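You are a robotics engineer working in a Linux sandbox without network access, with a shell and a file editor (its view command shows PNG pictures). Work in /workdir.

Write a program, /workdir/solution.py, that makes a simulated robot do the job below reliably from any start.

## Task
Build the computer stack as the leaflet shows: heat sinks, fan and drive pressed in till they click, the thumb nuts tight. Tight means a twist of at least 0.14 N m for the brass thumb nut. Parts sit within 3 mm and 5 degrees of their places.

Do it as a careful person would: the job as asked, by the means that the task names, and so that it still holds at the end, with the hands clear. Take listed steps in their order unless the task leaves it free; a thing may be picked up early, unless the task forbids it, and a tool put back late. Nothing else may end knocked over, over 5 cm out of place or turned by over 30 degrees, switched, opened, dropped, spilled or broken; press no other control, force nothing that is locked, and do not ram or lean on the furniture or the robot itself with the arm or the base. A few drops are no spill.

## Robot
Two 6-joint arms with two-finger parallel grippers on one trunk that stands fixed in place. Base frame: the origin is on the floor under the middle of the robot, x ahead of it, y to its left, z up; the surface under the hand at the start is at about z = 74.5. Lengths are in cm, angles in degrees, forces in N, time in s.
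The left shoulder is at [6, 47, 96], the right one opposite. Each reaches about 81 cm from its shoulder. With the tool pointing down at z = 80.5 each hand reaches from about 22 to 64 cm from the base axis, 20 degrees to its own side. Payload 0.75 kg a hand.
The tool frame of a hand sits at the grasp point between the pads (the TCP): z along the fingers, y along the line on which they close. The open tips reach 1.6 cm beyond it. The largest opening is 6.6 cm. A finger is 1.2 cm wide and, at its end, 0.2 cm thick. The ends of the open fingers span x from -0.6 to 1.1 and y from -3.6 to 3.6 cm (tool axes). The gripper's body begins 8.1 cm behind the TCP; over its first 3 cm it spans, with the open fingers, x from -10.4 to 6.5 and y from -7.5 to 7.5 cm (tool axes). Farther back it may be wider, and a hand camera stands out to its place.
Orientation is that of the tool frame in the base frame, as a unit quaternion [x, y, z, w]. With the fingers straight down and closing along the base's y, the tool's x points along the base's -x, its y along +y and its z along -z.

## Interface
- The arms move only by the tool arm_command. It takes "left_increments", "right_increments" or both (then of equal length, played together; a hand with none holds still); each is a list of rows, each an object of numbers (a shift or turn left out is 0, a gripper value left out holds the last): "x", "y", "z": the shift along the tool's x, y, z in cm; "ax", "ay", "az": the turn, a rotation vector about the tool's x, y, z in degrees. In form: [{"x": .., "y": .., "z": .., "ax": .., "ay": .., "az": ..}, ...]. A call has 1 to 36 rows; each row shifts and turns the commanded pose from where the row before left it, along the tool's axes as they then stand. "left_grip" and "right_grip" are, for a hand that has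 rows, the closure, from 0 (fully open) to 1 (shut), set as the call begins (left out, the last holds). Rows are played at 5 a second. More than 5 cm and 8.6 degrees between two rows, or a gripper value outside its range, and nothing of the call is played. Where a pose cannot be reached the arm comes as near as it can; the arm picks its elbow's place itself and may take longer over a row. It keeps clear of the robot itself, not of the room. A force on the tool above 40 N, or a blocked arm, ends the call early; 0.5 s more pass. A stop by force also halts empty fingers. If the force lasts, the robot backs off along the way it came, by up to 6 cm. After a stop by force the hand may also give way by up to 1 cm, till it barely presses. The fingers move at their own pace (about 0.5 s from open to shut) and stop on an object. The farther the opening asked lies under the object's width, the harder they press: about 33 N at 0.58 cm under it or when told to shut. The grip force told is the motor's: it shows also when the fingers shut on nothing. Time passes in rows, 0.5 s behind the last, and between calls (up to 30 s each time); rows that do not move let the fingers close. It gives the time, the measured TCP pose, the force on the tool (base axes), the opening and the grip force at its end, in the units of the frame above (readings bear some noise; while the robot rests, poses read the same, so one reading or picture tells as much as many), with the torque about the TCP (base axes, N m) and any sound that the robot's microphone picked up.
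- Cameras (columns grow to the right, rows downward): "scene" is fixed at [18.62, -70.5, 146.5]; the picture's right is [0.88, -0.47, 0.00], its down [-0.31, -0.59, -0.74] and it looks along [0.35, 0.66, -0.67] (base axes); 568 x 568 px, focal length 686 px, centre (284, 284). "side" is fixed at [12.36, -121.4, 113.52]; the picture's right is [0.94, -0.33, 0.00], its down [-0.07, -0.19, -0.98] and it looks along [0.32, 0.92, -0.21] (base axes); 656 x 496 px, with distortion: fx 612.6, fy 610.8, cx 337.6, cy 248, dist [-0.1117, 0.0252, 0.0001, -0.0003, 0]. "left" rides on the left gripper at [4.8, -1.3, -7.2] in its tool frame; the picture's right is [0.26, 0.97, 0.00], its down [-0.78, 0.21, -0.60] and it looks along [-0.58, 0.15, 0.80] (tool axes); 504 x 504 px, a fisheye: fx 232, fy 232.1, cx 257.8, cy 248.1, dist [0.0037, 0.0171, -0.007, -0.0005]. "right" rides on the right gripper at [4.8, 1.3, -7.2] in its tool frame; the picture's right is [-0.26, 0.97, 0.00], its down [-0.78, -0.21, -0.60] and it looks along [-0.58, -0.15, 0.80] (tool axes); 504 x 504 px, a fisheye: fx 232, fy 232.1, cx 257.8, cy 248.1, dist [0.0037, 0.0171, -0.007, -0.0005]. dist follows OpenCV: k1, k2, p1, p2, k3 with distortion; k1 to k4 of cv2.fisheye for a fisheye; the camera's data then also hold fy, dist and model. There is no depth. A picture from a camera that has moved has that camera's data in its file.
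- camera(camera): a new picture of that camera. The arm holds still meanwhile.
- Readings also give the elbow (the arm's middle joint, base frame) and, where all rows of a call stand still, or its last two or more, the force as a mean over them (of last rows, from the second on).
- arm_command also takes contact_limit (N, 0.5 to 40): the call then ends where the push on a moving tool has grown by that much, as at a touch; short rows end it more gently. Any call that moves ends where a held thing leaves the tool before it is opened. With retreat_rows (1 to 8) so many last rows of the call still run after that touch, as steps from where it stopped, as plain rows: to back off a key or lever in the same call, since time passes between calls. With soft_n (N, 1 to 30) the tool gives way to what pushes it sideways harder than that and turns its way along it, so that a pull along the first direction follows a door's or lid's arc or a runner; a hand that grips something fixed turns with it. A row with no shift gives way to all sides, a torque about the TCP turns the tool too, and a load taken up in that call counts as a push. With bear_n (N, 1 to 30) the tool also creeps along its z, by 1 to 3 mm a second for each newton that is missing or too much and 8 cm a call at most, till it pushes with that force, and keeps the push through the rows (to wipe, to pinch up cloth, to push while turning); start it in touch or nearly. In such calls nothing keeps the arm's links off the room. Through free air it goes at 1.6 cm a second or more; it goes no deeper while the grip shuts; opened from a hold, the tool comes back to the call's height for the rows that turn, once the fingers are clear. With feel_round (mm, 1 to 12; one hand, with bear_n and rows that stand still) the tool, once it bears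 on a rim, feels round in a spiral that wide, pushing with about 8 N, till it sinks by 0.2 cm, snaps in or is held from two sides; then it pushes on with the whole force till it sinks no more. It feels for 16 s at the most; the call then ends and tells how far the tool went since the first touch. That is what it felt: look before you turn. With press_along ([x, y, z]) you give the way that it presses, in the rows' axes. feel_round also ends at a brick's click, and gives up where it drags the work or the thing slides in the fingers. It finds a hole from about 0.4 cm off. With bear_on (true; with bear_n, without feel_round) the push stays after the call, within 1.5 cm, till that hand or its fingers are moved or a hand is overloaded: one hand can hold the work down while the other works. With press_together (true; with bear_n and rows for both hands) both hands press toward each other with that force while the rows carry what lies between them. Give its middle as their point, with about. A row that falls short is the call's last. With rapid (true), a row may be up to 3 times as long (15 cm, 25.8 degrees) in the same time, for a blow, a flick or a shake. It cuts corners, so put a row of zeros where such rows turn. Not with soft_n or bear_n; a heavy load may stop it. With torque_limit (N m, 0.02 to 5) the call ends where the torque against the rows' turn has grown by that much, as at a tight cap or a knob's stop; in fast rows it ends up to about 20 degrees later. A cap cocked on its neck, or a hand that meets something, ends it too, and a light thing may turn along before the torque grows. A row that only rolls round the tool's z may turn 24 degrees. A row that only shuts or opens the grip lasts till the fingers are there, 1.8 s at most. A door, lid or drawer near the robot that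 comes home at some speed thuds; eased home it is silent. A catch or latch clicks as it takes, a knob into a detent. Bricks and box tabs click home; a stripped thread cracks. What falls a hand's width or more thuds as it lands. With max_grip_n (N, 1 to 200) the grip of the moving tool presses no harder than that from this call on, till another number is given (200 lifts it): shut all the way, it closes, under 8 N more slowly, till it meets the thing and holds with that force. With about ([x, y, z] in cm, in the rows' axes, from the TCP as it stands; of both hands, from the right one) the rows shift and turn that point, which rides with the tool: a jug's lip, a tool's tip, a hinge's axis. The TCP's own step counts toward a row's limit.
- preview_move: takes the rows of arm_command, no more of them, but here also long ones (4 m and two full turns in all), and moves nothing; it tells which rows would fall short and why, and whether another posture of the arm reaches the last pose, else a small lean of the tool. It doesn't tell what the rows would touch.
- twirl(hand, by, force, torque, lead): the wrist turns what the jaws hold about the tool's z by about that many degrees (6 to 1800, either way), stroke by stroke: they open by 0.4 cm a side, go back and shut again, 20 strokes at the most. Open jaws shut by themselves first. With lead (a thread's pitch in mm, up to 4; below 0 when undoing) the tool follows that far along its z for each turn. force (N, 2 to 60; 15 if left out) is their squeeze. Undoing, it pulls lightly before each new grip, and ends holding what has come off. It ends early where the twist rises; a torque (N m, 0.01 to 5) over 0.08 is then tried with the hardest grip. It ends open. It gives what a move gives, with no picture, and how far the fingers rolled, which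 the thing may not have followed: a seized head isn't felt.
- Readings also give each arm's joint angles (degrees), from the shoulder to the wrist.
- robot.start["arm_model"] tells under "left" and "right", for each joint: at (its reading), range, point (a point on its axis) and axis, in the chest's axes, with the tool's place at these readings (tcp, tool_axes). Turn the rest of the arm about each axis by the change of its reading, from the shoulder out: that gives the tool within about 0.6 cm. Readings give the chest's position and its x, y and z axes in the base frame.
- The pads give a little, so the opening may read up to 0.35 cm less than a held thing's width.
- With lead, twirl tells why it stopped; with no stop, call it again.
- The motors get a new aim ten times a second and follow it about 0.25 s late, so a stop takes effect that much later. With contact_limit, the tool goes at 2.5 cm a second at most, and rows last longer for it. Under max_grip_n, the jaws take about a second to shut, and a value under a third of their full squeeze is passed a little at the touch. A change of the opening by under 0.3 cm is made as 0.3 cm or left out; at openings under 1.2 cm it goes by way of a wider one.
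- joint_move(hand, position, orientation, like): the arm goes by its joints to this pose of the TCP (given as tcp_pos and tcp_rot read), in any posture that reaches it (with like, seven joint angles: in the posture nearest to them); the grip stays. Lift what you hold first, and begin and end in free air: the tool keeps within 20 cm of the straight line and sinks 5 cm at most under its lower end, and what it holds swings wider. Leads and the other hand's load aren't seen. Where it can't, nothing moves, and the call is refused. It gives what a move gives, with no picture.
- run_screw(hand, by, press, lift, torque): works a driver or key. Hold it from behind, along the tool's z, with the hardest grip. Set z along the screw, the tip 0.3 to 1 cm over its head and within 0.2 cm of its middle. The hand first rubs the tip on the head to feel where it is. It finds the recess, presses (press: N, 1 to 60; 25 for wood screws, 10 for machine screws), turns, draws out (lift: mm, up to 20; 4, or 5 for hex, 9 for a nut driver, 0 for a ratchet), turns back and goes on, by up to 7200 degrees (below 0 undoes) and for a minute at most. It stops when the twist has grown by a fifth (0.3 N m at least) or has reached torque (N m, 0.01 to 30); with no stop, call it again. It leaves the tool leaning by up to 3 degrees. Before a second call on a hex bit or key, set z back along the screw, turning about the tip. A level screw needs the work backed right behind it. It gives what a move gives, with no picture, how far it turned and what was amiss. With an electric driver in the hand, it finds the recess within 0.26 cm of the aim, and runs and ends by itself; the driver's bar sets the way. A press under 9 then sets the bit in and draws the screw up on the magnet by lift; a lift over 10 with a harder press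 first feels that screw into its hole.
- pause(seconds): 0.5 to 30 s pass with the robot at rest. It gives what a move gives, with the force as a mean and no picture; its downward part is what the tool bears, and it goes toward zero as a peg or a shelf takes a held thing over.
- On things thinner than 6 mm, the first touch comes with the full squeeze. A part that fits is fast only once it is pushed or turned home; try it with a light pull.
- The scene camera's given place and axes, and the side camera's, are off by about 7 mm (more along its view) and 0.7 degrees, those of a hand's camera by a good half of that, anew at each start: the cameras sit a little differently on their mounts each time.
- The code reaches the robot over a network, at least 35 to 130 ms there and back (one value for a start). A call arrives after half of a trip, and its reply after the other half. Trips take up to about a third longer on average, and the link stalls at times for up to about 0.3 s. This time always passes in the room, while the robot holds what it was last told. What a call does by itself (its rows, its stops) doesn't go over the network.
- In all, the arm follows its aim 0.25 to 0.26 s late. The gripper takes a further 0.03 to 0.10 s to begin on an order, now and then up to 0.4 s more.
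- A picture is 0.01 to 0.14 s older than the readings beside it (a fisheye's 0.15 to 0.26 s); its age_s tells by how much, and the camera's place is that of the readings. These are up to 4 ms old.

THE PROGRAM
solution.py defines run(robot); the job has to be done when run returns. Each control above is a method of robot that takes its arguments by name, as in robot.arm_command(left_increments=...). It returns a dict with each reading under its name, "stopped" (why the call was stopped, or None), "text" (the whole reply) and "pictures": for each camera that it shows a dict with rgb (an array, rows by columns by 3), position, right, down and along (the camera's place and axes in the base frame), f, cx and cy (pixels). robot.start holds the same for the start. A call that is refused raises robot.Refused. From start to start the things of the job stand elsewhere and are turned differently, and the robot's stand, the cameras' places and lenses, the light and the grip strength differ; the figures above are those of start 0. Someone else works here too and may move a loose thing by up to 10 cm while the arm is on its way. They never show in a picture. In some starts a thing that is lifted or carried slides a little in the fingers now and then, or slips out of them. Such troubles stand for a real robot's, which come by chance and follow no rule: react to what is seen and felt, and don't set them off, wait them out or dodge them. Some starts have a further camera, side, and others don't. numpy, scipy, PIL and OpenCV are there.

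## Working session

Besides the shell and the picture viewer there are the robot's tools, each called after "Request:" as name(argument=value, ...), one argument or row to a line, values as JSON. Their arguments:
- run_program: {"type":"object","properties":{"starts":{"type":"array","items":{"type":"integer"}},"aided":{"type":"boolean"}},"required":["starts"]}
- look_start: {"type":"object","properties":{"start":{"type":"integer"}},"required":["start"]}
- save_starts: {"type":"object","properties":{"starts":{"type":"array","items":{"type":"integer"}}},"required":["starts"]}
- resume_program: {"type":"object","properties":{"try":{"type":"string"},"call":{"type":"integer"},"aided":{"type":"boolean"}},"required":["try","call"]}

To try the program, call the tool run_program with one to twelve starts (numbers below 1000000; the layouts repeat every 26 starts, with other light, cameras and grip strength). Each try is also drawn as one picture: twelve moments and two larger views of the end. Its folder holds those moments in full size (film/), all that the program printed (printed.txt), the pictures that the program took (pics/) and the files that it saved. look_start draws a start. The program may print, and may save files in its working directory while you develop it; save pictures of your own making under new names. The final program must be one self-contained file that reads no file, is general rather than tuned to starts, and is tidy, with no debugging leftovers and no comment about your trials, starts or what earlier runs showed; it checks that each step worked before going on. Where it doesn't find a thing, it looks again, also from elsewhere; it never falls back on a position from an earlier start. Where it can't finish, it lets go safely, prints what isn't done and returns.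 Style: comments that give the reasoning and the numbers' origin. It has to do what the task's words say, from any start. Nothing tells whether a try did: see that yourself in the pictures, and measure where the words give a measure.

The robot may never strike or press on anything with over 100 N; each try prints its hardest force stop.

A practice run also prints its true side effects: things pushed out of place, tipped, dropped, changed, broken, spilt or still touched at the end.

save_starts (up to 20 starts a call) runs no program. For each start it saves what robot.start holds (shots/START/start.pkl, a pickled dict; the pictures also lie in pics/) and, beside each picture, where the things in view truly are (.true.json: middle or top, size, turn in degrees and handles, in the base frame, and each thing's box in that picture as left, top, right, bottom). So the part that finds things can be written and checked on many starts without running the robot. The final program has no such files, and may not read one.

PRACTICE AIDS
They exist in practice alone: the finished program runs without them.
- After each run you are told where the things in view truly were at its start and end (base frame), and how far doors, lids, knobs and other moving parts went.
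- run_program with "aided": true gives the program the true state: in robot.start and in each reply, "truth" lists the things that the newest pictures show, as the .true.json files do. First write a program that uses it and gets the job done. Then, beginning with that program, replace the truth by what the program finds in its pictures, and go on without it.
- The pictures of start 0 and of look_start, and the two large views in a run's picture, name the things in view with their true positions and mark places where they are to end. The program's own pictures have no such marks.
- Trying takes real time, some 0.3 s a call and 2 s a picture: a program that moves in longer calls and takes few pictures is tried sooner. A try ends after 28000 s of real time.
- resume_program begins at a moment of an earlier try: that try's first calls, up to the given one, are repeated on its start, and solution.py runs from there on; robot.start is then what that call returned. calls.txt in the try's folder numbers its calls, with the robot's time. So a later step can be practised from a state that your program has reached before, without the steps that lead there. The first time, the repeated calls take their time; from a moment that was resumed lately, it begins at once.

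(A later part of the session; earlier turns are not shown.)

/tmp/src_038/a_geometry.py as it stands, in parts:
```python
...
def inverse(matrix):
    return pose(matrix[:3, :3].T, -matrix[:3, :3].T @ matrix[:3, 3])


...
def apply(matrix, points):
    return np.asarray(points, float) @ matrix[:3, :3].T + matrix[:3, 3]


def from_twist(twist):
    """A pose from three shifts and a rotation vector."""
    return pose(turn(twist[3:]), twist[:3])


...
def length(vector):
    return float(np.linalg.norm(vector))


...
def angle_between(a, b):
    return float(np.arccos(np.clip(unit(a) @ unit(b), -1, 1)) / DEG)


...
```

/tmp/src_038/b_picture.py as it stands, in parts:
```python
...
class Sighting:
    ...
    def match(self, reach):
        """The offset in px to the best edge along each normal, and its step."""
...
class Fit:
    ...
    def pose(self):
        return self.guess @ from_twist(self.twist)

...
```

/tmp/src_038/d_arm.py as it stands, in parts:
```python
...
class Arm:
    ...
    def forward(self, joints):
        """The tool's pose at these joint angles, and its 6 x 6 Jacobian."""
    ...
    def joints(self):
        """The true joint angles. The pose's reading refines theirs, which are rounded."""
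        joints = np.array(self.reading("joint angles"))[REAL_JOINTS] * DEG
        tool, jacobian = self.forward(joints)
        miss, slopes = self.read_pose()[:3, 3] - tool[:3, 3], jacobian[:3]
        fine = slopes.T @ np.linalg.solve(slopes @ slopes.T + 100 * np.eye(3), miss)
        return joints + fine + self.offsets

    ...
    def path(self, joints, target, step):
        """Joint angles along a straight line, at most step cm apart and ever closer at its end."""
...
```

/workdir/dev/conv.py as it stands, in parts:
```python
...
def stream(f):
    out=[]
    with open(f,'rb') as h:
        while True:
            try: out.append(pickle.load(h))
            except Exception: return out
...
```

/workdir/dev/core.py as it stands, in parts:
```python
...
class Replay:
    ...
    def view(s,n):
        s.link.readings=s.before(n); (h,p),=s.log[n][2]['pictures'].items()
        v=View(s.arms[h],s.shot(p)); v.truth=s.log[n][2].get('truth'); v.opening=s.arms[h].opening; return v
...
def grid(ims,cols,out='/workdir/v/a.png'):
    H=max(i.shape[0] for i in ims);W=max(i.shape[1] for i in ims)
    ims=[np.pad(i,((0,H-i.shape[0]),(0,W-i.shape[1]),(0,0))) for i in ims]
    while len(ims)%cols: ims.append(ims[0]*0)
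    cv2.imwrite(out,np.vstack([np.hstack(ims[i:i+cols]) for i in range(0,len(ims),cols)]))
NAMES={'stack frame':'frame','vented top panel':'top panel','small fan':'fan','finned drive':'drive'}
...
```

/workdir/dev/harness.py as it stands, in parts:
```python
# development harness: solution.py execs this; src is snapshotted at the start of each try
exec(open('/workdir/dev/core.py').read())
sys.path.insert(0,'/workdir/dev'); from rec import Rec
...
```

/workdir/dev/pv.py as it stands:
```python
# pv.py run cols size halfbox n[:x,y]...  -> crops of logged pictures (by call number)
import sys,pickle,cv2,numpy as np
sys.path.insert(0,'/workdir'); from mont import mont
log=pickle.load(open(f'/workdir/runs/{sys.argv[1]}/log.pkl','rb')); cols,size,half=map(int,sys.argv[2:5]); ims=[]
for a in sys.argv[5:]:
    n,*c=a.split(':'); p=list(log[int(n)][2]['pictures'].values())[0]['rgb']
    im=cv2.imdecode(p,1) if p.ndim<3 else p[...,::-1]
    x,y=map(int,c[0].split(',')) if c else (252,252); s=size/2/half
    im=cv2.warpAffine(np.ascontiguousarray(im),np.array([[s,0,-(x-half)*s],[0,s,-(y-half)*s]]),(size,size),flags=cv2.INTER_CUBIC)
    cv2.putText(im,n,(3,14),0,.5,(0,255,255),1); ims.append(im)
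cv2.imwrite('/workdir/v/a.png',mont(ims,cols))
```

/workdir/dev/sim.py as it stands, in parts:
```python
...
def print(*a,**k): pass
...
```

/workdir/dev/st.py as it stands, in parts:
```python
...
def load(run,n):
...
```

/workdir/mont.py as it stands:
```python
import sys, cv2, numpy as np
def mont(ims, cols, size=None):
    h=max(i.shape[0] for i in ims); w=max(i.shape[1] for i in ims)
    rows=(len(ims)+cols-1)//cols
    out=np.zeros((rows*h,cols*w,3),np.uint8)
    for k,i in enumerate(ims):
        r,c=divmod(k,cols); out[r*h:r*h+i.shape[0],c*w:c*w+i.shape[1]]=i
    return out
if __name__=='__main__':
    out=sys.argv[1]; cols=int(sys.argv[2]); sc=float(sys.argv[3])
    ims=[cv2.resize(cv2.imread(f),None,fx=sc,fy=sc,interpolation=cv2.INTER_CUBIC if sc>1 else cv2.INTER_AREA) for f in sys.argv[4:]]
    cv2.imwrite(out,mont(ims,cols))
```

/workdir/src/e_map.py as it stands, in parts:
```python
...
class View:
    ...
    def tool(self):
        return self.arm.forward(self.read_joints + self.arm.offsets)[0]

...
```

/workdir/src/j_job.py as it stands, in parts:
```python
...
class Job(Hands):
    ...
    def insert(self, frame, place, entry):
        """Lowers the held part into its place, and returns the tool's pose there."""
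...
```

```bash
cd /workdir && awk '$1>=180 && $1<=191' runs/038_start111/notes.txt | grep " track \| new \|nudged" | cut -c1-150 | head -30; python - <<'E'
import pickle
L=pickle.load(open('runs/038_start111/log.pkl','rb'))
for n in (0,182,191,197):
    print(n,[(t['centre'],t['tilt']) for t in L[n][2].get('truth',[]) if 'long' in t['name']])
for n in range(183,189): r=L[n][2]; print(n,L[n][0],r['left_tcp_pos'],r['left_force'],r['left_grip_width'],r['left_grasp_force'],r['time'])
E
python dev/pv.py 038_start111 3 420 130 182 191 197 199 205 211
```

```text
182 t332 track frame sup 0.69 exp 534 sur 1 True
182 t332 track fan sup 0.91 exp 100 sur 0 True
182 t332 track drive sup 0.88 exp 60 sur 0 True
182 t332 track long spacer sup 0.71 exp 70 sur 1 True
182 t332 track short spacer sup 0.82 exp 50 sur 1 True
191 t348 track frame sup 0.69 exp 208 sur 0 True
191 t348 track long spacer sup 0.83 exp 70 sur 1 True
191 t348 track short spacer sup 0.78 exp 34 sur 1 True
191 t348 track thumb nut sup 0.91 exp 40 sur 0 True
0 [([39.1, 18.4, 76.0], 0), ([29.7, -2.3, 76.0], 0), ([52.1, -12.8, 76.6], 0), ([38.7, -6.4, 76.0], 0)]
182 [([39.1, 18.4, 76.0], 0), ([29.7, -2.3, 76.0], 0), ([52.1, -12.8, 76.6], 0), ([38.7, -6.4, 76.0], 0)]
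191 [([39.2, 18.6, 76.0], 0), ([29.7, -2.3, 76.0], 0), ([52.1, -12.8, 76.6], 0), ([38.7, -6.4, 76.0], 0)]
197 [([39.2, 18.6, 76.0], 0), ([29.6, -2.3, 78.2], 1), ([52.1, -12.8, 76.6], 0), ([38.7, -6.4, 76.0], 0)]
183 arm_command [39.38, 18.05, 80.93] [-6.7, 5.6, 0.1] 2.55 0.1 333.6
184 arm_command [39.43, 18.0, 79.45] [0.4, -1.1, 3.9] 2.55 0.0 334.8
185 arm_command [39.42, 18.11, 78.02] [1.7, -1.6, 3.1] 2.55 0.1 336.4
186 arm_command [39.53, 18.24, 78.02] [0.0, -0.8, 0.1] 2.25 0.1 337.3
187 arm_command [39.55, 18.21, 78.04] [-0.9, 1.2, -0.6] 2.55 0.1 338.3
188 arm_command [39.51, 18.37, 86.95] [-0.2, -0.4, -6.0] 2.55 0.0 340.6
```

View /workdir/v/a.png

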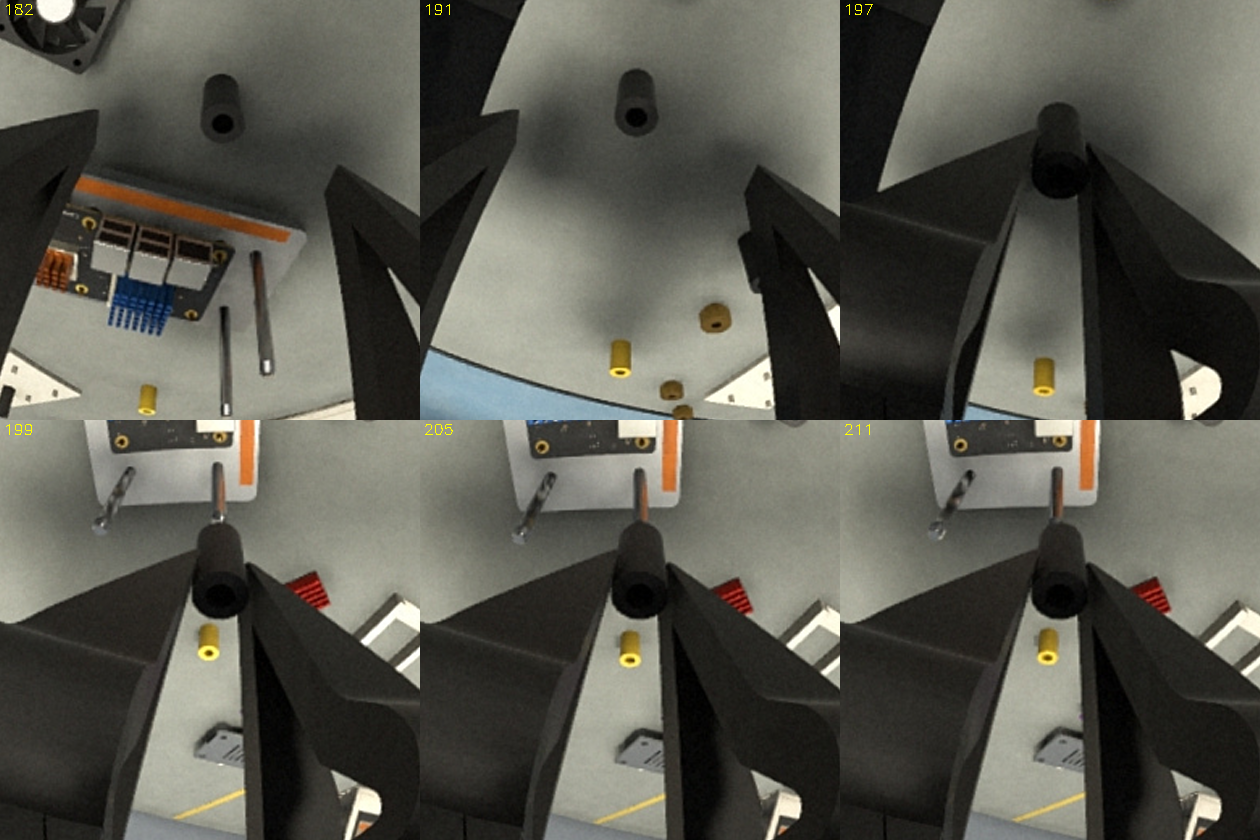

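```bash
cd /workdir && cat > /tmp/loads.py <<'E'
import glob,re,collections,numpy as np,sys
rows=collections.defaultdict(list)
for f in sorted(sum((glob.glob(p+'/notes.txt') for p in sys.argv[1:]),[])):
    for l in open(f):
        m=re.match(r'(\d+) t\d+ load (\D+) sup (\S+) exp (\S+) sur (\S+) \[(.*?)\]\[(.*?)\] \[(.*?)\]',l)
        if m:
            t=np.array((m[6]+' '+m[7]).split(),float); p=np.array(m[8].split(),float)
            rows[m[2]].append((f.split('start')[1][:-10],int(m[1]),float(m[3]),t,p))
for k in ('long spacer','short spacer'):
    v=rows[k]; print(k,len(v),'support pct',np.percentile([x[2] for x in v],[1,5,25,50]),'pos',np.percentile([x[4] for x in v],[2,50,98],axis=0).round(2).tolist())
    for x in v:
        if np.abs(x[3][:3]).max()>.3 or np.abs(x[3][3:]).max()>3.5: print('  ',*x)
E
python /tmp/loads.py 'runs/03[348]*' | cut -c1-130 | head -70; python - <<'E'
import cv2,glob,numpy as np
fs=sorted(glob.glob('/workdir/runs/038_start111/fits/*load_longspacer.jpg'))
print([f[-24:-20] for f in fs])
E
```

```text
long spacer 519 support pct [0.47  0.579 0.66  0.71 ] pos [[-0.09, -0.07, 3.06], [0.28, 0.01, 3.58], [1.62, 0.13, 4.3]]
   54 191 0.73 [-0.34 -0.1   0.   -0.2   0.3   0.  ] [ 0.53 -0.08  3.54]
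   60 362 0.81 [ 0.18 -0.07 -0.35 -0.3   0.5   0.  ] [ 0.34 -0.05  3.05]
   63 194 0.62 [-0.29 -0.11  0.43 -1.7   2.3   0.1 ] [ 0.25 -0.01  3.9 ]
   63 291 0.73 [-0.35  0.1   0.34  0.8   1.6  -0.  ] [0.07 0.05 3.79]
   65 279 0.75 [-0.21 -0.09  0.33 -1.4   1.4   0.  ] [0.21 0.   3.85]
   65 296 0.7 [-0.26  0.11  0.42  1.5   1.6  -0.  ] [0.33 0.01 4.1 ]
   68 318 0.75 [-0.43 -0.08  0.51 -0.2   4.8   0.  ] [ 0.57 -0.07  3.96]
   71 166 0.75 [-0.47  0.11  0.45 -0.1   2.6   0.  ] [0.29 0.11 3.99]
   71 242 0.77 [-0.35  0.15  0.41  1.9   3.3  -0.1 ] [0.27 0.04 3.92]
   76 290 0.68 [-0.33  0.08  0.46  1.5   3.3  -0.1 ] [ 0.5  -0.01  3.97]
   77 45 0.7 [-0.39  0.09  0.47  0.8   4.1  -0.1 ] [0.07 0.02 3.87]
   77 59 0.69 [-0.43  0.1   0.46  1.4   3.9  -0.1 ] [0.15 0.01 3.98]
   77 260 0.65 [-0.26  0.1   0.36  1.7   2.5  -0.1 ] [ 0.25 -0.01  3.9 ]
   79 281 0.7 [-0.48  0.11  0.54  1.4   4.3  -0.1 ] [0.24 0.02 4.04]
   79 291 0.73 [  0.72  -0.08  -0.31  -1.2  -16.6   -0.3 ] [-0.19  0.05  3.62]
   79 373 0.7 [-0.4  -0.1   0.77 -0.2   7.9   0.3 ] [ 1.79 -0.1   3.3 ]
   79 389 0.7 [-0.41  0.08  0.54  0.    4.   -0.  ] [0.29 0.08 4.1 ]
   79 398 0.73 [ 0.27  0.01 -0.07  0.5  -8.2   0.  ] [-0.01  0.07  4.02]
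   79 405 0.59 [  0.43   0.    -0.16  -0.   -11.6   -0.  ] [-0.38  0.08  3.78]
   79 421 0.76 [-0.23  0.05  0.46  0.3   1.5  -0.  ] [0.19 0.04 3.99]
   74 194 0.79 [-0.51  0.09  0.65  0.    4.1  -0.  ] [0.24 0.08 4.32]
   77 59 0.64 [-0.18  0.08  0.34  1.2   1.1  -0.  ] [0.28 0.01 3.95]
   77 308 0.67 [-0.31  0.07  0.58  0.    2.5  -0.  ] [0.26 0.07 4.01]
   81 259 0.67 [-0.49  0.18  0.67  2.4   3.7  -0.2 ] [0.14 0.02 4.31]
   81 268 0.79 [  0.55  -0.15  -0.35  -2.3  -10.3   -0.3 ] [-0.07  0.07  3.89]
   82 239 0.73 [-0.12  0.    0.32  0.7  -0.4   0.1 ] [-0.29 -0.05  3.97]
   82 256 0.75 [-0.35  0.13  0.46  2.2   2.8  -0.1 ] [0.21 0.   3.82]
   82 278 0.74 [-0.24  0.08  0.39  0.    3.1  -0.  ] [0.89 0.08 3.82]
   83 252 0.74 [-0.39  0.05  0.66 -1.3   2.9   0.1 ] [0.28 0.14 4.3 ]
   83 273 0.62 [-0.18 -0.06  0.32  0.3   1.8  -0.1 ] [ 1.24 -0.08  3.84]
   83 290 0.74 [-0.33  0.08  0.48 -0.    2.    0.  ] [0.29 0.08 3.92]
   83 333 0.73 [-0.27  0.07  0.36 -0.2   1.1   0.  ] [0.29 0.08 3.88]
   84 283 0.7 [ 2.50e-01  1.00e-02  0.00e+00 -2.00e-01 -1.07e+01 -1.00e-01] [-0.07  0.09  3.9 ]
   84 390 0.64 [ 0.02  0.01  0.08 -0.1  -3.8   0.  ] [0.01 0.08 3.72]
   85 149 0.53 [-0.3   0.04  0.47 -0.2   2.2   0.  ] [0.22 0.06 3.97]
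   85 258 0.69 [-0.32 -0.08  0.33 -0.5   3.7   0.  ] [ 0.13 -0.04  3.86]
   86 281 0.77 [-0.37 -0.07  0.47 -0.2   3.6   0.  ] [ 0.29 -0.09  3.97]
   86 318 0.78 [-0.26  0.12  0.41  1.5   2.1  -0.3 ] [0.61 0.02 3.97]
   87 344 0.71 [-0.38  0.09  0.54  0.1   3.2  -0.  ] [0.29 0.09 4.14]
   88 148 0.65 [-0.21  0.09  0.31  0.8   0.3  -0.  ] [0.11 0.04 3.74]
   88 190 0.73 [-0.14  0.1   0.34  1.    0.9  -0.  ] [0.21 0.04 3.72]
   89 233 0.64 [-0.36  0.09  0.42  1.2   2.3  -0.  ] [0.07 0.01 3.82]
   89 259 0.83 [-0.18 -0.07  0.32 -0.8   2.1   0.4 ] [ 1.12 -0.02  3.49]
   89 276 0.76 [-0.41  0.1   0.6  -0.    3.5   0.  ] [0.33 0.1  4.07]
   89 299 0.7 [-0.1  -0.06  0.38 -0.9   1.5   0.6 ] [1.78 0.   3.49]
   89 318 0.72 [-0.33  0.08  0.42  0.7   3.6  -0.  ] [0.23 0.02 4.26]
   89 339 0.78 [-0.16 -0.05  0.42 -0.3   1.3   0.2 ] [ 1.46 -0.03  3.53]
   89 356 0.71 [-0.13  0.07  0.35  0.6   0.8  -0.  ] [0.35 0.03 4.  ]
   100 272 0.68 [-0.39  0.09  0.41  0.9   5.   -0.2 ] [0.49 0.04 3.79]
   102 253 0.75 [-0.29  0.08  0.36  0.8   3.   -0.  ] [0.35 0.08 4.36]
   103 59 0.67 [-0.4   0.13  0.52  1.4   3.9  -0.1 ] [ 0.12 -0.    4.36]
   103 503 0.67 [-0.33  0.11  0.4   0.7   2.3  -0.  ] [0.26 0.06 3.89]
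   103 533 0.69 [-0.34  0.11  0.5   0.9   3.6  -0.  ] [0.35 0.05 3.91]
   103 569 0.73 [-0.22 -0.05  0.49 -0.2   2.2   0.  ] [ 0.58 -0.03  4.06]
   103 607 0.68 [-0.11  0.01  0.36 -0.1   1.4   0.  ] [0.88 0.01 3.75]
   103 624 0.75 [-0.26  0.09  0.5  -0.1   2.    0.  ] [0.34 0.1  4.  ]
   105 409 0.81 [-0.31 -0.08  0.37 -0.3   3.2   0.  ] [ 0.16 -0.1   3.83]
   107 264 0.72 [-0.29  0.08  0.36  0.5   4.7  -0.3 ] [1.67 0.05 3.52]
   107 290 0.71 [ 0.03  0.03  0.02  0.2  -3.7   0.  ] [0.19 0.01 3.5 ]
   108 280 0.71 [-0.09  0.05  0.37 -0.8   0.6   0.  ] [0.6  0.1  3.93]
   108 320 0.69 [-0.29  0.05  0.39 -0.    2.5   0.  ] [0.23 0.13 4.29]
   108 327 0.66 [ 0.07  0.01  0.03 -0.1  -3.6   0.  ] [0.03 0.15 4.33]
   110 295 0.66 [-0.56  0.12  0.85  0.4   4.7  -0.  ] [0.21 0.1  4.39]
   110 306 0.71 [ 0.26 -0.04 -0.16 -0.5  -5.3  -0.  ] [0.09 0.11 4.22]
   110 314 0.66 [ 0.23 -0.02 -0.11 -0.4  -6.3  -0.  ] [-0.15  0.12  4.09]
   110 323 0.5 [  0.57  -0.05  -0.28  -1.   -14.3   -0.4 ] [-0.58  0.14  3.65]
   111 197 0.59 [-0.67  0.16  0.8   1.8   5.7  -0.2 ] [0.09 0.05 4.2 ]
   111 328 0.6 [-0.23 -0.06  0.37  0.2   1.1  -0.  ] [ 0.24 -0.07  3.94]
   111 345 0.67 [-0.56  0.16  0.77  2.    5.3  -0.2 ] [0.24 0.03 4.32]
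['0197', '0199', '0205', '0211', '0220', '0229', '0236', '0242', '0250', '0264', '0266', '0288', '0290', '0305', '0307', '0328', '0330', '0345', '0347', '0368', '0370', '0377']
```

```bash
cd /workdir && cat > /tmp/loads2.py <<'E'
import glob,re,collections,numpy as np,sys,pickle,os
out=[]
for d in sorted(sum((glob.glob(p) for p in sys.argv[1:]),[])):
    if not os.path.exists(d+'/log.pkl'): continue
    L=None; g=None
    for l in open(d+'/notes.txt'):
        m=re.match(r'(\d+) t\d+ grasp (\w+) (\D+) \[(.*?)\] (\S+) (\S+)',l)
        if m: g=(int(m[1]),m[2],m[3],np.array(m[4].split(),float),float(m[6])); first=True
        m=re.match(r'(\d+) t\d+ closed',l)
        if m: nc=int(m[1])
        m=re.match(r'(\d+) t\d+ load (\D+ spacer) sup (\S+) exp (\S+) sur (\S+) \[(.*?)\]\[(.*?)\] \[(.*?)\]',l)
        if m and first:
            first=False
            if g[4]>1 or g[3][2]<75.4: continue
            L=L or pickle.load(open(d+'/log.pkl','rb')); n=int(m[1]); h=g[1]
            T0=[t for t in L[g[0]][2].get('truth',[]) if m[2] in t['name']]; T1=[t for t in L[n][2].get('truth',[]) if m[2] in t['name']]
            if not T0 or not T1: continue
            a=min(T0,key=lambda t:np.linalg.norm(t['centre']-g[3])); b=min(T1,key=lambda t:np.linalg.norm(t['centre']-g[3]-(0,0,2.2)))
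            dz=L[n-1][2][h+'_tcp_pos'][2]-L[nc][2][h+'_tcp_pos'][2]
            t=np.array((m[6]+' '+m[7]).split(),float); p=np.array(m[8].split(),float)
            out.append(dict(run=d[5:],n=n,kind=m[2],h=h,slide=dz-(b['centre'][2]-a['centre'][2]),z0=a['centre'][2],mapz=g[3][2],tw=t,p=p,tilt=b['tilt']))
pickle.dump(out,open('/tmp/loads2.pkl','wb'))
for k,z in(('long spacer',3.54),('short spacer',2.84)):
    v=[o for o in out if o['kind']==k]; s=np.array([o['slide'] for o in v]); e=np.array([o['p'][2]-z for o in v])
    print(k,len(v),'real slide pct',np.percentile(s,[0,5,50,95,100]).round(2),'fit z pct',np.percentile(e,[0,5,25,50,75,95,100]).round(2),'corr',np.corrcoef(s,e)[0,1].round(2), 'map z err',np.percentile([o['mapz']-o['z0'] for o in v],[0,5,50,95,100]).round(2))
E
python /tmp/loads2.py 'runs/03[348]*'; python - <<'E'
exec(open('/workdir/dev/core.py').read())
O=sorted([o for o in pickle.load(open('/tmp/loads2.pkl','rb')) if o['kind']=='long spacer'],key=lambda o:-o['p'][2])
sel=O[:12:2]+O[-40::7][:6]
ims=[]
for o in sel:
    im=cv2.imread(f"runs/{o['run']}/fits/{o['n']:04d}_load_longspacer.jpg"); im=cv2.resize(im,None,fx=1.2,fy=1.2); im=(255*(im/255)**.7).astype(np.uint8)
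    cv2.putText(im,'%s z%.2f s%.2f'%(o['run'][-3:],o['p'][2],o['slide']),(3,350),0,.5,(255,0,0),1); ims.append(im)
grid(ims,6)
E
```

```text
long spacer 181 real slide pct [-0.16 -0.12 -0.03  0.05  0.09] fit z pct [-0.49 -0.26 -0.09  0.03  0.27  0.53  0.85] corr 0.13 map z err [-0.51 -0.01  0.    0.02  0.05]
short spacer 156 real slide pct [-0.31 -0.15 -0.07  0.03  0.11] fit z pct [-0.43 -0.26 -0.14 -0.06  0.05  0.24  0.54] corr 0.11 map z err [-0.55 -0.01  0.    0.03  0.07]
```

View /workdir/v/a.png

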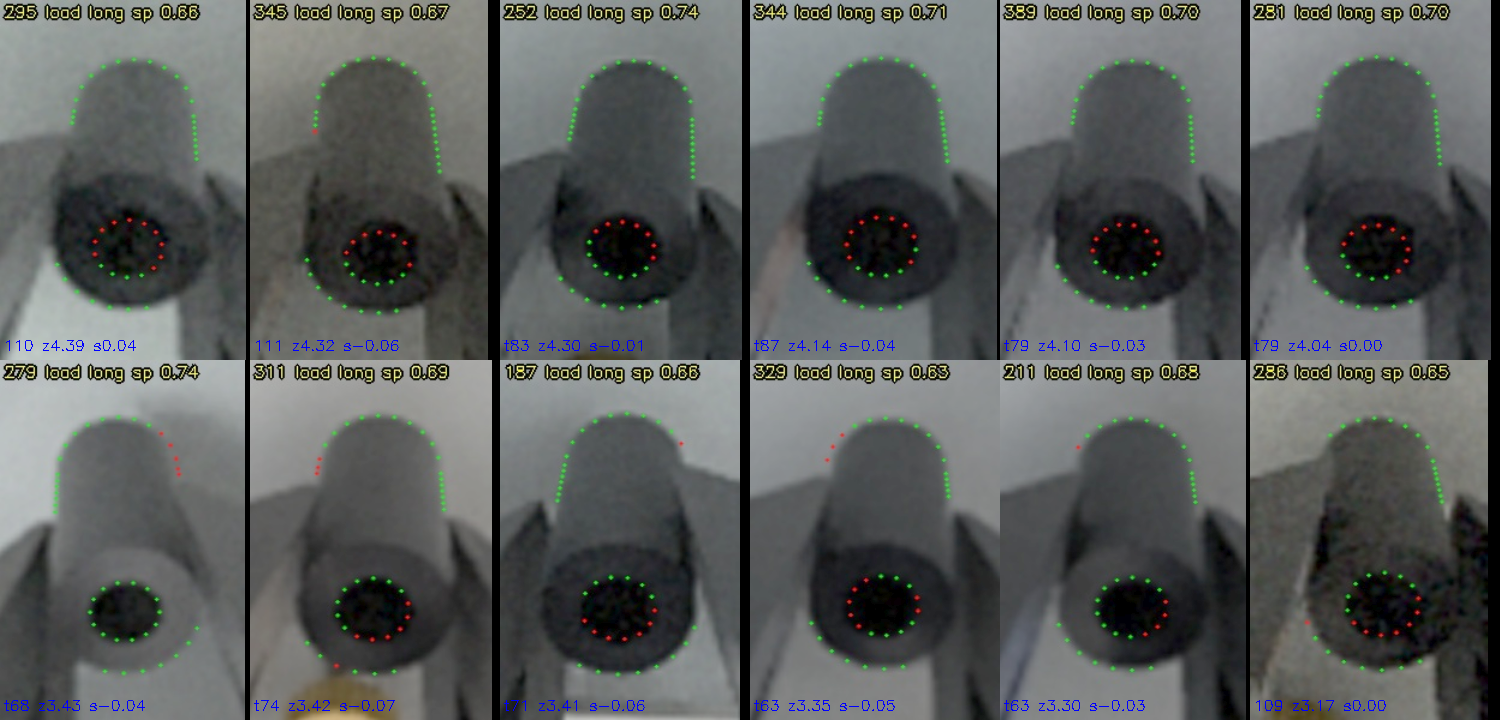

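```bash
cd /workdir && cat > /tmp/loads3.py <<'E'
exec(open('/workdir/dev/core.py').read())
import re
sys.path.insert(0,'/workdir/dev'); from conv import stream
out=[]
for d in sorted(sum((glob.glob(p) for p in sys.argv[1:]),[])):
    if not os.path.exists(d+'/log.pkl'): continue
    L=pickle.load(open(d+'/log.pkl','rb')); st=L[0][2]
    if 'truth' not in st: continue
    st['pictures']={h:dict(p,rgb=cv2.imdecode(p['rgb'],1)) for h,p in st['pictures'].items()}
    class Lk: start=readings=st
    arms={h:Arm(Lk,h) for h in('left','right')}
    J={j[0]:j for j in stream(d+'/joints.pkl')}; seq=None
    for l in open(d+'/notes.txt'):
        m=re.match(r'(\d+) t\d+ grasp (\w+) (\D+) \[',l)
        if m: seq=[]; out.append((d[5:],m[2],m[3],seq)); h=m[2]
        if ' gap ' in l or 'DROP' in l or ' trouble ' in l: seq=None
        m=re.match(r'(\d+) t\d+ load (\D+) sup (\S+) exp (\S+) sur (\S+) \[(.*?)\]\[(.*?)\] \[(.*?)\]',l)
        if m and seq is not None and int(m[1])-1 in J:
            n=int(m[1]); tool=arms[h].forward(J[n-1][3])[0]
            T=[t for t in L[n][2].get('truth',[]) if NAMES.get(t['name'],t['name'])==m[2]]
            if not T: continue
            t=min(T,key=lambda t:length(t['centre']-tool[:3,3]))
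            if length(t['centre']-tool[:3,3])>7: continue
            seq.append(dict(n=n,rel=apply(inverse(tool),np.array(t['centre'])),dz=t['centre'][2]-tool[2,3],tilt=t['tilt'],lean=angle_between(tool[:3,2],-UP),sup=float(m[3]),tw=np.array((m[6]+' '+m[7]).split(),float),p=np.array(m[8].split(),float)))
pickle.dump(out,open('/tmp/loads3.pkl','wb'))
E
python /tmp/loads3.py 'runs/02[5-9]*' 'runs/03*'; python - <<'E'
import pickle,numpy as np
np.set_printoptions(precision=2,suppress=True,linewidth=200)
O=pickle.load(open('/tmp/loads3.pkl','rb')); D=[]
for run,h,k,s in O:
    for a,b in zip(s,s[1:]):
        D.append(b['dz']-a['dz'])
        if (abs(b['dz']-a['dz'])>.27 and abs(a['lean']-b['lean'])<3) or abs(abs(b['tilt']-a['tilt'])-abs(b['lean']-a['lean']))>3.5 and b['tilt']<60 and a['tilt']<60:
            print(run,h,k,a['n'],b['n'],'ddz %.2f'%(b['dz']-a['dz']),'tilt',a['tilt'],b['tilt'],'lean %.0f %.0f'%(a['lean'],b['lean']),'fit',b['p']-a['p'],b['tw'][3:])
print(len(O),len(D),np.percentile(D,[.5,5,50,95,99.5]))
E
```

```text
027_start44 left main board 153 162 ddz -0.60 tilt 14 0 lean 20 16 fit [-0.01  0.02  0.  ] [ 0.4  0.3 -0.2]
027_start44 right large heat sink 186 188 ddz -0.29 tilt 0 1 lean 1 1 fit [0.01 0.   0.  ] [-0.1  0.   0. ]
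027_start46 right long spacer 347 349 ddz 0.31 tilt 0 1 lean 10 11 fit [ 0.    0.   -0.01] [0.  0.2 0. ]
027_start46 right short spacer 636 638 ddz 0.30 tilt 2 1 lean 25 27 fit [ 0.    0.   -0.03] [ 0.1 -0.6 -0. ]
027_start47 left long spacer 163 166 ddz 0.27 tilt 1 1 lean 1 0 fit [0. 0. 0.] [ 0.1  0.1 -0. ]
027_start49 left add-on board 279 282 ddz -0.46 tilt 1 2 lean 1 1 fit [ 0.   -0.    0.39] [ 0.1 -1.8  0.1]
027_start55 left main board 108 111 ddz -0.31 tilt 0 4 lean 1 1 fit [ 0.15 -0.03  0.24] [ 0.2  3.6 -0. ]
027_start55 left add-on board 315 318 ddz -0.44 tilt 0 2 lean 0 1 fit [-0.01  0.    0.38] [-0.2 -1.6 -0.2]
027_start55 left fan 342 344 ddz -0.32 tilt 0 1 lean 1 1 fit [0.   0.01 0.36] [-0.5 -0.5  0.4]
027_start58 left long spacer 359 361 ddz -0.06 tilt 2 2 lean 0 4 fit [-0.01  0.    0.02] [ 0.  -0.1 -0. ]
029_start54 left main board 68 70 ddz -0.38 tilt 1 3 lean 0 1 fit [-0.05  0.02  0.28] [-0.8 -2.2 -0. ]
029_start62 right long spacer 216 218 ddz 0.36 tilt 1 1 lean 26 26 fit [ 0.    0.   -0.01] [-0. -0.  0.]
029_start66 left main board 41 43 ddz -1.28 tilt 33 0 lean 36 15 fit [-0.01  0.    0.  ] [-0.5  0.1 -0.2]
033_start63 left main board 59 69 ddz -0.72 tilt 18 1 lean 31 32 fit [-0.01  0.01  0.05] [-0.6 -0.  -0.1]
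033_start74 right long spacer 221 223 ddz 0.28 tilt 1 1 lean 0 1 fit [-0.01  0.    0.  ] [-0.6  0.4 -0. ]
033_start77 right long spacer 323 325 ddz -0.32 tilt 0 1 lean 14 14 fit [-0.01  0.    0.02] [-0.2  0.1  0. ]
034_start74 right long spacer 255 257 ddz 0.29 tilt 0 1 lean 0 1 fit [-0.01 -0.01  0.  ] [-0.3  0.1 -0. ]
034_start74 right short spacer 542 544 ddz 0.31 tilt 1 2 lean 25 27 fit [-0.01  0.   -0.01] [-0.  -0.6  0. ]
034_start77 right long spacer 291 293 ddz -0.32 tilt 0 1 lean 8 8 fit [-0.01 -0.01  0.02] [ 0.1  0.  -0. ]
034_start84 right short spacer 630 632 ddz -0.33 tilt 1 0 lean 26 26 fit [-0.05  0.01  0.03] [ 0. -1. -0.]
034_start87 left long spacer 304 306 ddz 0.27 tilt 1 1 lean 1 1 fit [0.01 0.   0.01] [0.1 0.3 0. ]
034_start88 right long spacer 214 216 ddz 0.40 tilt 0 1 lean 20 21 fit [-0.01 -0.01  0.03] [ 0.   0.1 -0. ]
034_start89 left main board 73 83 ddz -0.78 tilt 18 1 lean 31 31 fit [0.   0.02 0.04] [-0.6  0.   0.2]
036_start91 left main board 68 70 ddz -0.30 tilt 0 3 lean 0 1 fit [ 0.07 -0.01  0.27] [-0.   2.9  0. ]
036_start91 left large heat sink 118 121 ddz -0.40 tilt 1 1 lean 0 0 fit [-0.01  0.    0.29] [-0.4 -2.4  0. ]
036_start92 left main board 41 43 ddz -1.16 tilt 32 1 lean 37 16 fit [ 0.   -0.01  0.  ] [-0.3  0.2 -0.1]
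036_start94 left large heat sink 152 154 ddz -0.38 tilt 1 3 lean 0 0 fit [-0.05 -0.01  0.42] [ 0.1 -1.   0.3]
036_start96 left main board 214 217 ddz -0.67 tilt 12 1 lean 11 9 fit [0.01 0.   0.06] [-0.   0.8  0.2]
036_start99 left main board 52 62 ddz -0.28 tilt 0 2 lean 1 2 fit [-0.05  0.05  0.2 ] [-1.1 -2.1 -0.1]
036_start99 left fan 427 430 ddz -0.39 tilt 0 3 lean 1 1 fit [0.04 0.   0.4 ] [-0.   2.4 -0.1]
037_start94 right large heat sink 321 323 ddz -0.30 tilt 0 1 lean 10 10 fit [-0.09 -0.01  0.33] [-0.2 -1.5  0.3]
037_start99 left drive 41 43 ddz -0.51 tilt 0 0 lean 26 26 fit [0.07 0.02 0.36] [-0.1 -0.9  0.2]
038_start100 right long spacer 195 197 ddz 0.33 tilt 1 1 lean 0 2 fit [0. 0. 0.] [0.  0.1 0. ]
038_start100 right short spacer 495 497 ddz 0.32 tilt 0 1 lean 26 26 fit [-0.01  0.    0.  ] [-0.1 -0.3  0. ]
038_start100 left top panel 582 584 ddz -0.49 tilt 0 0 lean 0 0 fit [0.   0.   0.36] [-0.2 -0.1  0.1]
038_start103 right long spacer 569 571 ddz -0.38 tilt 1 2 lean 8 10 fit [-0.01 -0.01  0.02] [ 0.   0.1 -0. ]
038_start103 right long spacer 607 609 ddz -0.30 tilt 1 1 lean 14 16 fit [-0.01  0.    0.01] [-0.   0.1  0. ]
038_start107 left long spacer 264 266 ddz -0.14 tilt 2 4 lean 25 31 fit [-0.01  0.    0.01] [-0.  -0.3  0. ]
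038_start108 left main board 77 87 ddz -0.81 tilt 21 0 lean 19 2 fit [0.02 0.   0.04] [ 0.8 -0.  -0.7]
1856 1869 [-0.69 -0.18 -0.01  0.15  0.3 ]
```

```bash
cd /workdir && sed -n '/^class Fit/,$p' src/b_picture.py
```

```text
class Fit:
    """A model's pose in a picture, found from a guess and its uncertainty.

    The doubt is the covariance of a twist in the model's own axes.
    """

    def __init__(self, picture, model, guess, doubt, covers=()):
        self.picture, self.model, self.covers = picture, model, covers
        self.guess, self.doubt, self.prior = squared_up(guess), doubt, np.linalg.inv(doubt)
        self.twist, self.covariance = np.zeros(6), doubt
        self.support = self.found = self.expected = 0.0

    @property
    def pose(self):
        return self.guess @ from_twist(self.twist)

    def sighting(self):
        sighting = Sighting(self.picture, self.model, self.pose, self.covers)
        return sighting, sighting.slopes(self.guess @ shift(*self.twist[:3]))

    def candidates(self, count):
        """The best scores and twists on a grid, some 2 px fine, over the three widest doubts."""
        sighting, slopes = self.sighting()
        if len(slopes) < 6:
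            return [(0.0, self.twist)]
        root = np.linalg.cholesky(self.doubt)
        pixel_moves = (slopes @ root).reshape(-1, 6)
        rates, ways = np.linalg.eigh(pixel_moves.T @ pixel_moves / len(slopes))
        halves = np.minimum(np.rint(2.5 * np.sqrt(rates[3:]) / 2.0), (4, 14, 14)).astype(int)
        grid = np.stack(np.meshgrid(*[np.arange(-half, half + 1) * 2.5 / max(half, 1)
                                      for half in halves], indexing="ij"), -1)
        twists = grid.reshape(-1, 3) @ (root @ ways[:, 3:]).T
        scores = np.concatenate([
            sighting.scores((slopes @ part.T).transpose(0, 2, 1))
            for part in np.array_split(twists, 1 + len(twists) // 1000)]).reshape(grid.shape[:3])
        tops = np.flatnonzero(scores == ndimage.maximum_filter(scores, 3, mode="nearest"))
        return [(scores.flat[top], twists[top])
                for top in tops[np.argsort(-scores.flat[tops])][:count]]

    def refine(self, reaches=(3, 2, 2, 1.5)):
        for reach in reaches:
            sighting, slopes = self.sighting()
            if len(slopes) < 6:
                self.support = self.found = self.expected = 0.0
                return self
            offsets, steps = sighting.match(reach)
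            slopes = np.einsum("nk,nkj->nj", sighting.normals, slopes)
            # Steps of under some 6 grey levels drown in the grain. Neighbouring points
            # share their errors, so each counts as if it were good to 0.7 px only.
            trust = sighting.weights * steps ** 2 / (steps ** 2 + 60)
            change = np.zeros(6)
            for width in (reach, reach / 2, max(reach / 4, 0.5)):
                misses = offsets - slopes @ change
                weights = trust / (1 + (misses / width) ** 2) ** 2 / 0.7 ** 2
                information = (slopes.T * weights) @ slopes + self.prior
                change = np.linalg.solve(
                    information, (slopes.T * weights) @ offsets - self.prior @ self.twist)
            self.twist = self.twist + change
        self.covariance = np.linalg.inv(information)
        self.expected = sighting.weights.sum()
        self.found = trust @ np.exp(-0.5 * ((offsets - slopes @ change) / 0.6) ** 2)
        self.support = self.found / self.expected
        return self

    @property
    def surprise(self):
        """The squared distance from the guess, in standard deviations."""
        return self.twist @ self.prior @ self.twist

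    @property
    def merit(self):
        return self.found - 0.25 * self.expected - 0.5 * self.surprise

    def search(self, count=3):
        """Refines the best grid candidates and keeps the one that fits best."""
        results = []
        for _, twist in self.candidates(count):
            self.twist = twist
            self.refine((4, 3, 2))
            results.append((self.merit, self.twist))
        self.twist = max(results, key=lambda result: result[0])[1]
        return self.refine((2, 1.5))
```

```bash
cd /workdir && cat > /tmp/l4.py <<'E'
# dataset of first inspections of upright-held parts: picture, mount, prior
exec(open('/workdir/dev/st.py').read())
import re
K={k.name:k for k in KINDS}; out=[]
for d in sorted(glob.glob('runs/03[48]*')+glob.glob('runs/033*')):
    if not os.path.exists(d+'/log.pkl'): continue
    job=None
    for l in open(d+'/notes.txt'):
        m=re.match(r'(\d+) t\d+ grasp (\w+) (\D+) \[(.*?)\] (\S+) (\S+)',l)
        if m: g=(int(m[1]),m[2],m[3],np.array(m[4].split(),float),float(m[6])); first=True
        m=re.match(r'(\d+) t\d+ load (\D+ spacer) sup (\S+) exp (\S+) sur (\S+) \[(.*?)\]\[(.*?)\] \[(.*?)\]',l)
        if m and first:
            first=False
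            if g[4]>1 or g[3][2]<75.4: continue
            n=int(m[1])
            if job is None: job,R=load(d[5:],400)
            v=R.view(n); t=np.array((m[6]+' '+m[7]).split(),float); t[3:]*=DEG; p=np.array(m[8].split(),float)
            prior=pose(DOWN,apply(inverse(from_twist(t)),p))
            out.append(dict(run=d[5:],n=n,kind=m[2],shot=R.log[n][2]['pictures'][g[1]],opening=v.opening,mount=v.arm.mount,prior=prior,p=p))
pickle.dump(out,open('/tmp/l4.pkl','wb')); print(len(out))
E
python /tmp/l4.py; sed -n '/^class View/,/^def upward/p' src/e_map.py; sed -n '/^class Picture/,/^class Model/p' src/b_picture.py | head -60
```

```text
337
class View:
    """A picture from a hand's camera, with the fingers marked as hiding the room."""

    def __init__(self, arm, shot):
        self.arm, self.read_joints = arm, arm.joints - arm.offsets
        self.load = arm.load
        self.picture = picture = Picture(shot)
        to_camera, shares = inverse(arm.mount), np.linspace(0, 1, 5)[:, None]
        for hull in finger_hulls(arm.opening):
            points = hull[:, None, None] + (hull[None, :, None] - hull[:, None, None]) * shares
            pixels = picture.project(apply(to_camera, points.reshape(-1, 3)))
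            picture.cover(cv2.convexHull(pixels.astype(np.float32))[:, 0], margin=2)
        # The gripper's body fills the picture from 72 degrees off the fingers' direction.
        picture.free[picture.all_rays() @ arm.mount[2, :3] < 0.3] = 0

    @property
    def tool(self):
        return self.arm.forward(self.read_joints + self.arm.offsets)[0]

    @property
    def camera(self):
        return self.tool @ self.arm.mount

    def pixels(self, points):
        return self.picture.project(apply(inverse(self.camera), points))


def as_it_rests(kind, model, where):
    """The model by which a thing is known at a pose."""
    return model if upward(where)[2] > 0 else TUMBLED.get(kind, model)


class Thing:
    """The frame or a loose part, with its true pose in the base frame."""

    def __init__(self, kind, model, where):
        self.kind, self.model, self.pose = kind, model, where
        self.radius = length(kind.size) / 2
        self.misses = self.setbacks = 0   # views that didn't show it; failed tries to take it
        self.tried = []                   # the tool's poses in those tries
        self.found_from = self.middle     # the camera's place when it was first seen

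    @property
    def middle(self):
        return apply(self.pose, self.kind.size[2] / 2 * UP)

    @property
    def height(self):
        return self.kind.height(upward(self.pose))

    @property
    def upright(self):
        return upward(self.pose)[2] > 0

    @property
    def lying(self):
        return upward(self.pose)[2] == 0

    @property
    def on_table(self):
        """Whether it rests on the table itself rather than on the peg plate or the rack."""
        return self.middle[2] - self.height / 2 < TABLE + 0.3


class Load:
    """A thing in the fingers, with its pose in the tool's axes."""

    def __init__(self, thing, where, width):
        self.kind, self.model, self.width = thing.kind, thing.model, width
        kind = self.kind
        # A round part's axes are chosen to suit the fingers, and either end of a tube is its top.
        renamed = np.eye(3)
        if not kind.period:
            renamed = about_z(heading(where[1] if abs(where[1, 2]) < 0.7 else thing.pose[2]))
        if kind in SPACERS and where[2, 2] > 0:
            renamed = renamed @ DOWN
        where = where @ kind.turned(renamed)
        self.origin = Thing(kind, self.model, thing.pose @ kind.turned(renamed))   # as it lay
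        # The closing fingers square the part and bring it to their middle.
        face = np.abs(where[1, :3]).argmax()
        across = where[:3, face] * np.sign(where[1, face])
        held = apply(where, (-0.95, -2.1, 1.0) if kind is MAIN else kind.size[2] / 2 * UP)
        square = pose(swing(across, (0, 1, 0)))
        self.pose = shift(held[0], 0, held[2]) @ square @ shift(*-held) @ where

    @property
    def lean(self):
        return angle_between(self.pose[:3, 2], -UP)

    @property
    def sits_well(self):
        """Whether it can be built in as it is held. A nut must lie on the wrist's axis."""
        if self.kind is NUT:
            return self.lean < 4 and abs(self.pose[0, 3]) < 0.25
        return self.lean < (35 if self.kind in BOARDS else 9 if self.kind in SPACERS else 13)

    def inspect(self, view):
        """Measures how the thing sits in the fingers. It may have slid or turned there."""
        mount, best = view.arm.mount, None
        model = as_it_rests(self.kind, self.model, self.origin.pose)
        for doubt in (spread([0.08, 0.05, 0.07], [1.0, 1.5, 1.0]),
                      spread([0.3, 0.06, 0.3], [2, 6, 2]), spread([0.6, 0.08, 0.6], [3, 14, 3])):
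            fit = Fit(view.picture, model, inverse(mount) @ self.pose,
                      in_own_axes(doubt, self.pose)).search()
            if best is None or fit.merit > best.merit + 0.08 * best.expected:
                best = fit
        NOTE("load", self.kind.name, best, to_twist(mount @ best.pose @ inverse(self.pose)), (mount @ best.pose)[:3, 3])  #DEV
        if best.support > 0.33:
            self.pose = mount @ best.pose
        return best.support > 0.33


class Map:
    """Twelve unknowns for each arm (joint offsets, camera mount) and six for each thing."""

    def __init__(self, arms):
        self.arms, self.things = list(arms), []
        # The fingers fix the camera's mount to 0.2 mm at their tips, but less well its turn.
        own = block_diag(np.diag(OFFSET_DOUBT ** 2), spread(0.02, 0.25))
        self.covariance = block_diag(*[own] * len(self.arms))

    def _slot(self, thing):
        first = 12 * len(self.arms) + 6 * self.things.index(thing)
        return slice(first, first + 6)

    def add(self, thing, doubt):
        self.things.append(thing)
        self.covariance = block_diag(self.covariance, in_own_axes(doubt, thing.pose))
        return thing

    def remove(self, thing):
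        slot = self._slot(thing)
        self.covariance = np.delete(np.delete(self.covariance, slot, 0), slot, 1)
        self.things.remove(thing)

    def loosen(self, thing, doubt):
        slot = self._slot(thing)
        self.covariance[slot, slot] += in_own_axes(doubt, thing.pose)

    def height_doubt(self, thing):
        up, slot = np.r_[thing.pose[2, :3], 0, 0, 0], self._slot(thing)
        return np.sqrt(up @ self.covariance[slot, slot] @ up)

    def _slopes(self, view, thing):
        """How the thing's twist, as the camera sees it, depends on the unknowns."""
        tool, jacobian = view.arm.forward(view.read_joints + view.arm.offsets)
        causes = np.c_[jacobian, block_diag(tool[:3, :3], tool[:3, :3])]
        causes[:3] += np.cross(causes[3:].T, thing.pose[:3, 3] - tool[:3, 3]).T
        slopes = np.zeros((6, len(self.covariance)))
        first = 12 * self.arms.index(view.arm)
        slopes[:, first:first + 12] = -block_diag(*[thing.pose[:3, :3].T] * 2) @ causes
        slopes[:, self._slot(thing)] = np.eye(6)
        return slopes

    def fit(self, view, thing, covers=(), more=np.zeros((6, 6))):
        """A fit that is to search as widely as the map doubts the thing's pose, and more."""
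        slopes, to_camera = self._slopes(view, thing), inverse(view.camera)
        # The calibrated arm still errs by 0.3 mm and 0.1 degrees from picture to picture.
        scatter = 0.03 + 0.1 * DEG * max(length(apply(to_camera, thing.middle)) - 10, 0)
        doubt = slopes @ self.covariance @ slopes.T + spread(scatter, 0.12)
        doubt += in_own_axes(more, thing.pose)
        if thing.kind in SMALL_PARTS:
            # Blur changes a small part's apparent size, and so its distance, by some 3 percent.
            ray = inverse(to_camera @ thing.pose)[:3, 3]
            doubt[:3, :3] += 0.03 ** 2 * np.outer(ray, ray)
        covers = [(model, to_camera @ where) for model, where in covers]
        return Fit(view.picture, as_it_rests(thing.kind, thing.model, thing.pose),
                   to_camera @ thing.pose, doubt, covers)

    def accept(self, view, thing, fit):
        """Takes what the fit has learnt into all the unknowns."""
        gain = self.covariance @ self._slopes(view, thing).T @ fit.prior
        change = gain @ fit.twist
        self.covariance -= gain @ (fit.doubt - fit.covariance) @ gain.T
        self.covariance = (self.covariance + self.covariance.T) / 2
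        for arm, part in zip(self.arms, change[:12 * len(self.arms)].reshape(-1, 12)):
            arm.offsets = arm.offsets + part[:6]
            arm.mount = squared_up(from_twist(part[6:]) @ arm.mount)
        for each in self.things:
            each.pose = squared_up(each.pose @ from_twist(change[self._slot(each)]))
class Picture:
    """One camera picture, with its lens and the pixels that show the room."""

    rays_of_lens = {}

    def __init__(self, shot):
        self.rgb = np.asarray(shot["rgb"], np.float32)
        self.focal = np.array([shot["f"], shot.get("fy", shot["f"])])
        self.centre = np.array([shot["cx"], shot["cy"]])
        self.fisheye = shot.get("model") == "fisheye"
        self.dist = np.asarray(shot.get("dist", np.zeros(5)), float)
        axes = np.array([shot["right"], shot["down"], shot["along"]]).T
        self.told = pose(Rotation.from_matrix(axes).as_matrix(), shot["position"])
        self.smooth = cv2.GaussianBlur(self.rgb, (0, 0), 0.6)
        self.gradients = {}
        self.free = np.zeros(self.rgb.shape[:2], np.uint8)
        self.free[3:-3, 3:-3] = 1
        if self.fisheye:
            # The lens's image circle has a radius of a little over 260 px.
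            rows, columns = np.indices(self.free.shape)
            self.free[np.hypot(columns - self.centre[0], rows - self.centre[1]) > 254] = 0

    def _bend(self, angle):
        square, k = angle * angle, self.dist
        if self.fisheye:
            return 1 + square * (k[0] + square * (k[1] + square * (k[2] + square * k[3])))
        return 1 + square * (k[0] + square * (k[1] + square * k[4]))

    def project(self, points):
        """Pixels of points given in the camera's axes."""
        across = np.hypot(points[..., 0], points[..., 1]) + 1e-9
        angle = np.minimum(np.arctan2(across, points[..., 2]), 1.6 if self.fisheye else 0.9)
        if not self.fisheye:
            angle = np.tan(angle)
        scale = angle * self._bend(angle) / across
        return points[..., :2] * scale[..., None] * self.focal + self.centre

    def rays(self, pixels):
        """Unit rays of pixels in the camera's axes."""
        flat = (np.asarray(pixels, float) - self.centre) / self.focal
        radius = np.hypot(flat[..., 0], flat[..., 1]) + 1e-9
        angle = radius
        for _ in range(8):
            angle = radius / self._bend(angle)
        if not self.fisheye:
            angle = np.arctan(angle)
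        return np.concatenate([flat * (np.sin(angle) / radius)[..., None],
                               np.cos(angle)[..., None]], -1)

    def all_rays(self):
        lens = (*self.focal, *self.centre)
        if lens not in self.rays_of_lens:
            self.rays_of_lens[lens] = self.rays(np.indices(self.free.shape)[::-1].T.swapaxes(0, 1))
        return self.rays_of_lens[lens]

    def is_free(self, pixels):
        height, width = self.free.shape
        return self.free[np.clip(np.rint(pixels[..., 1]), 0, height - 1).astype(int),
                         np.clip(np.rint(pixels[..., 0]), 0, width - 1).astype(int)] > 0
```

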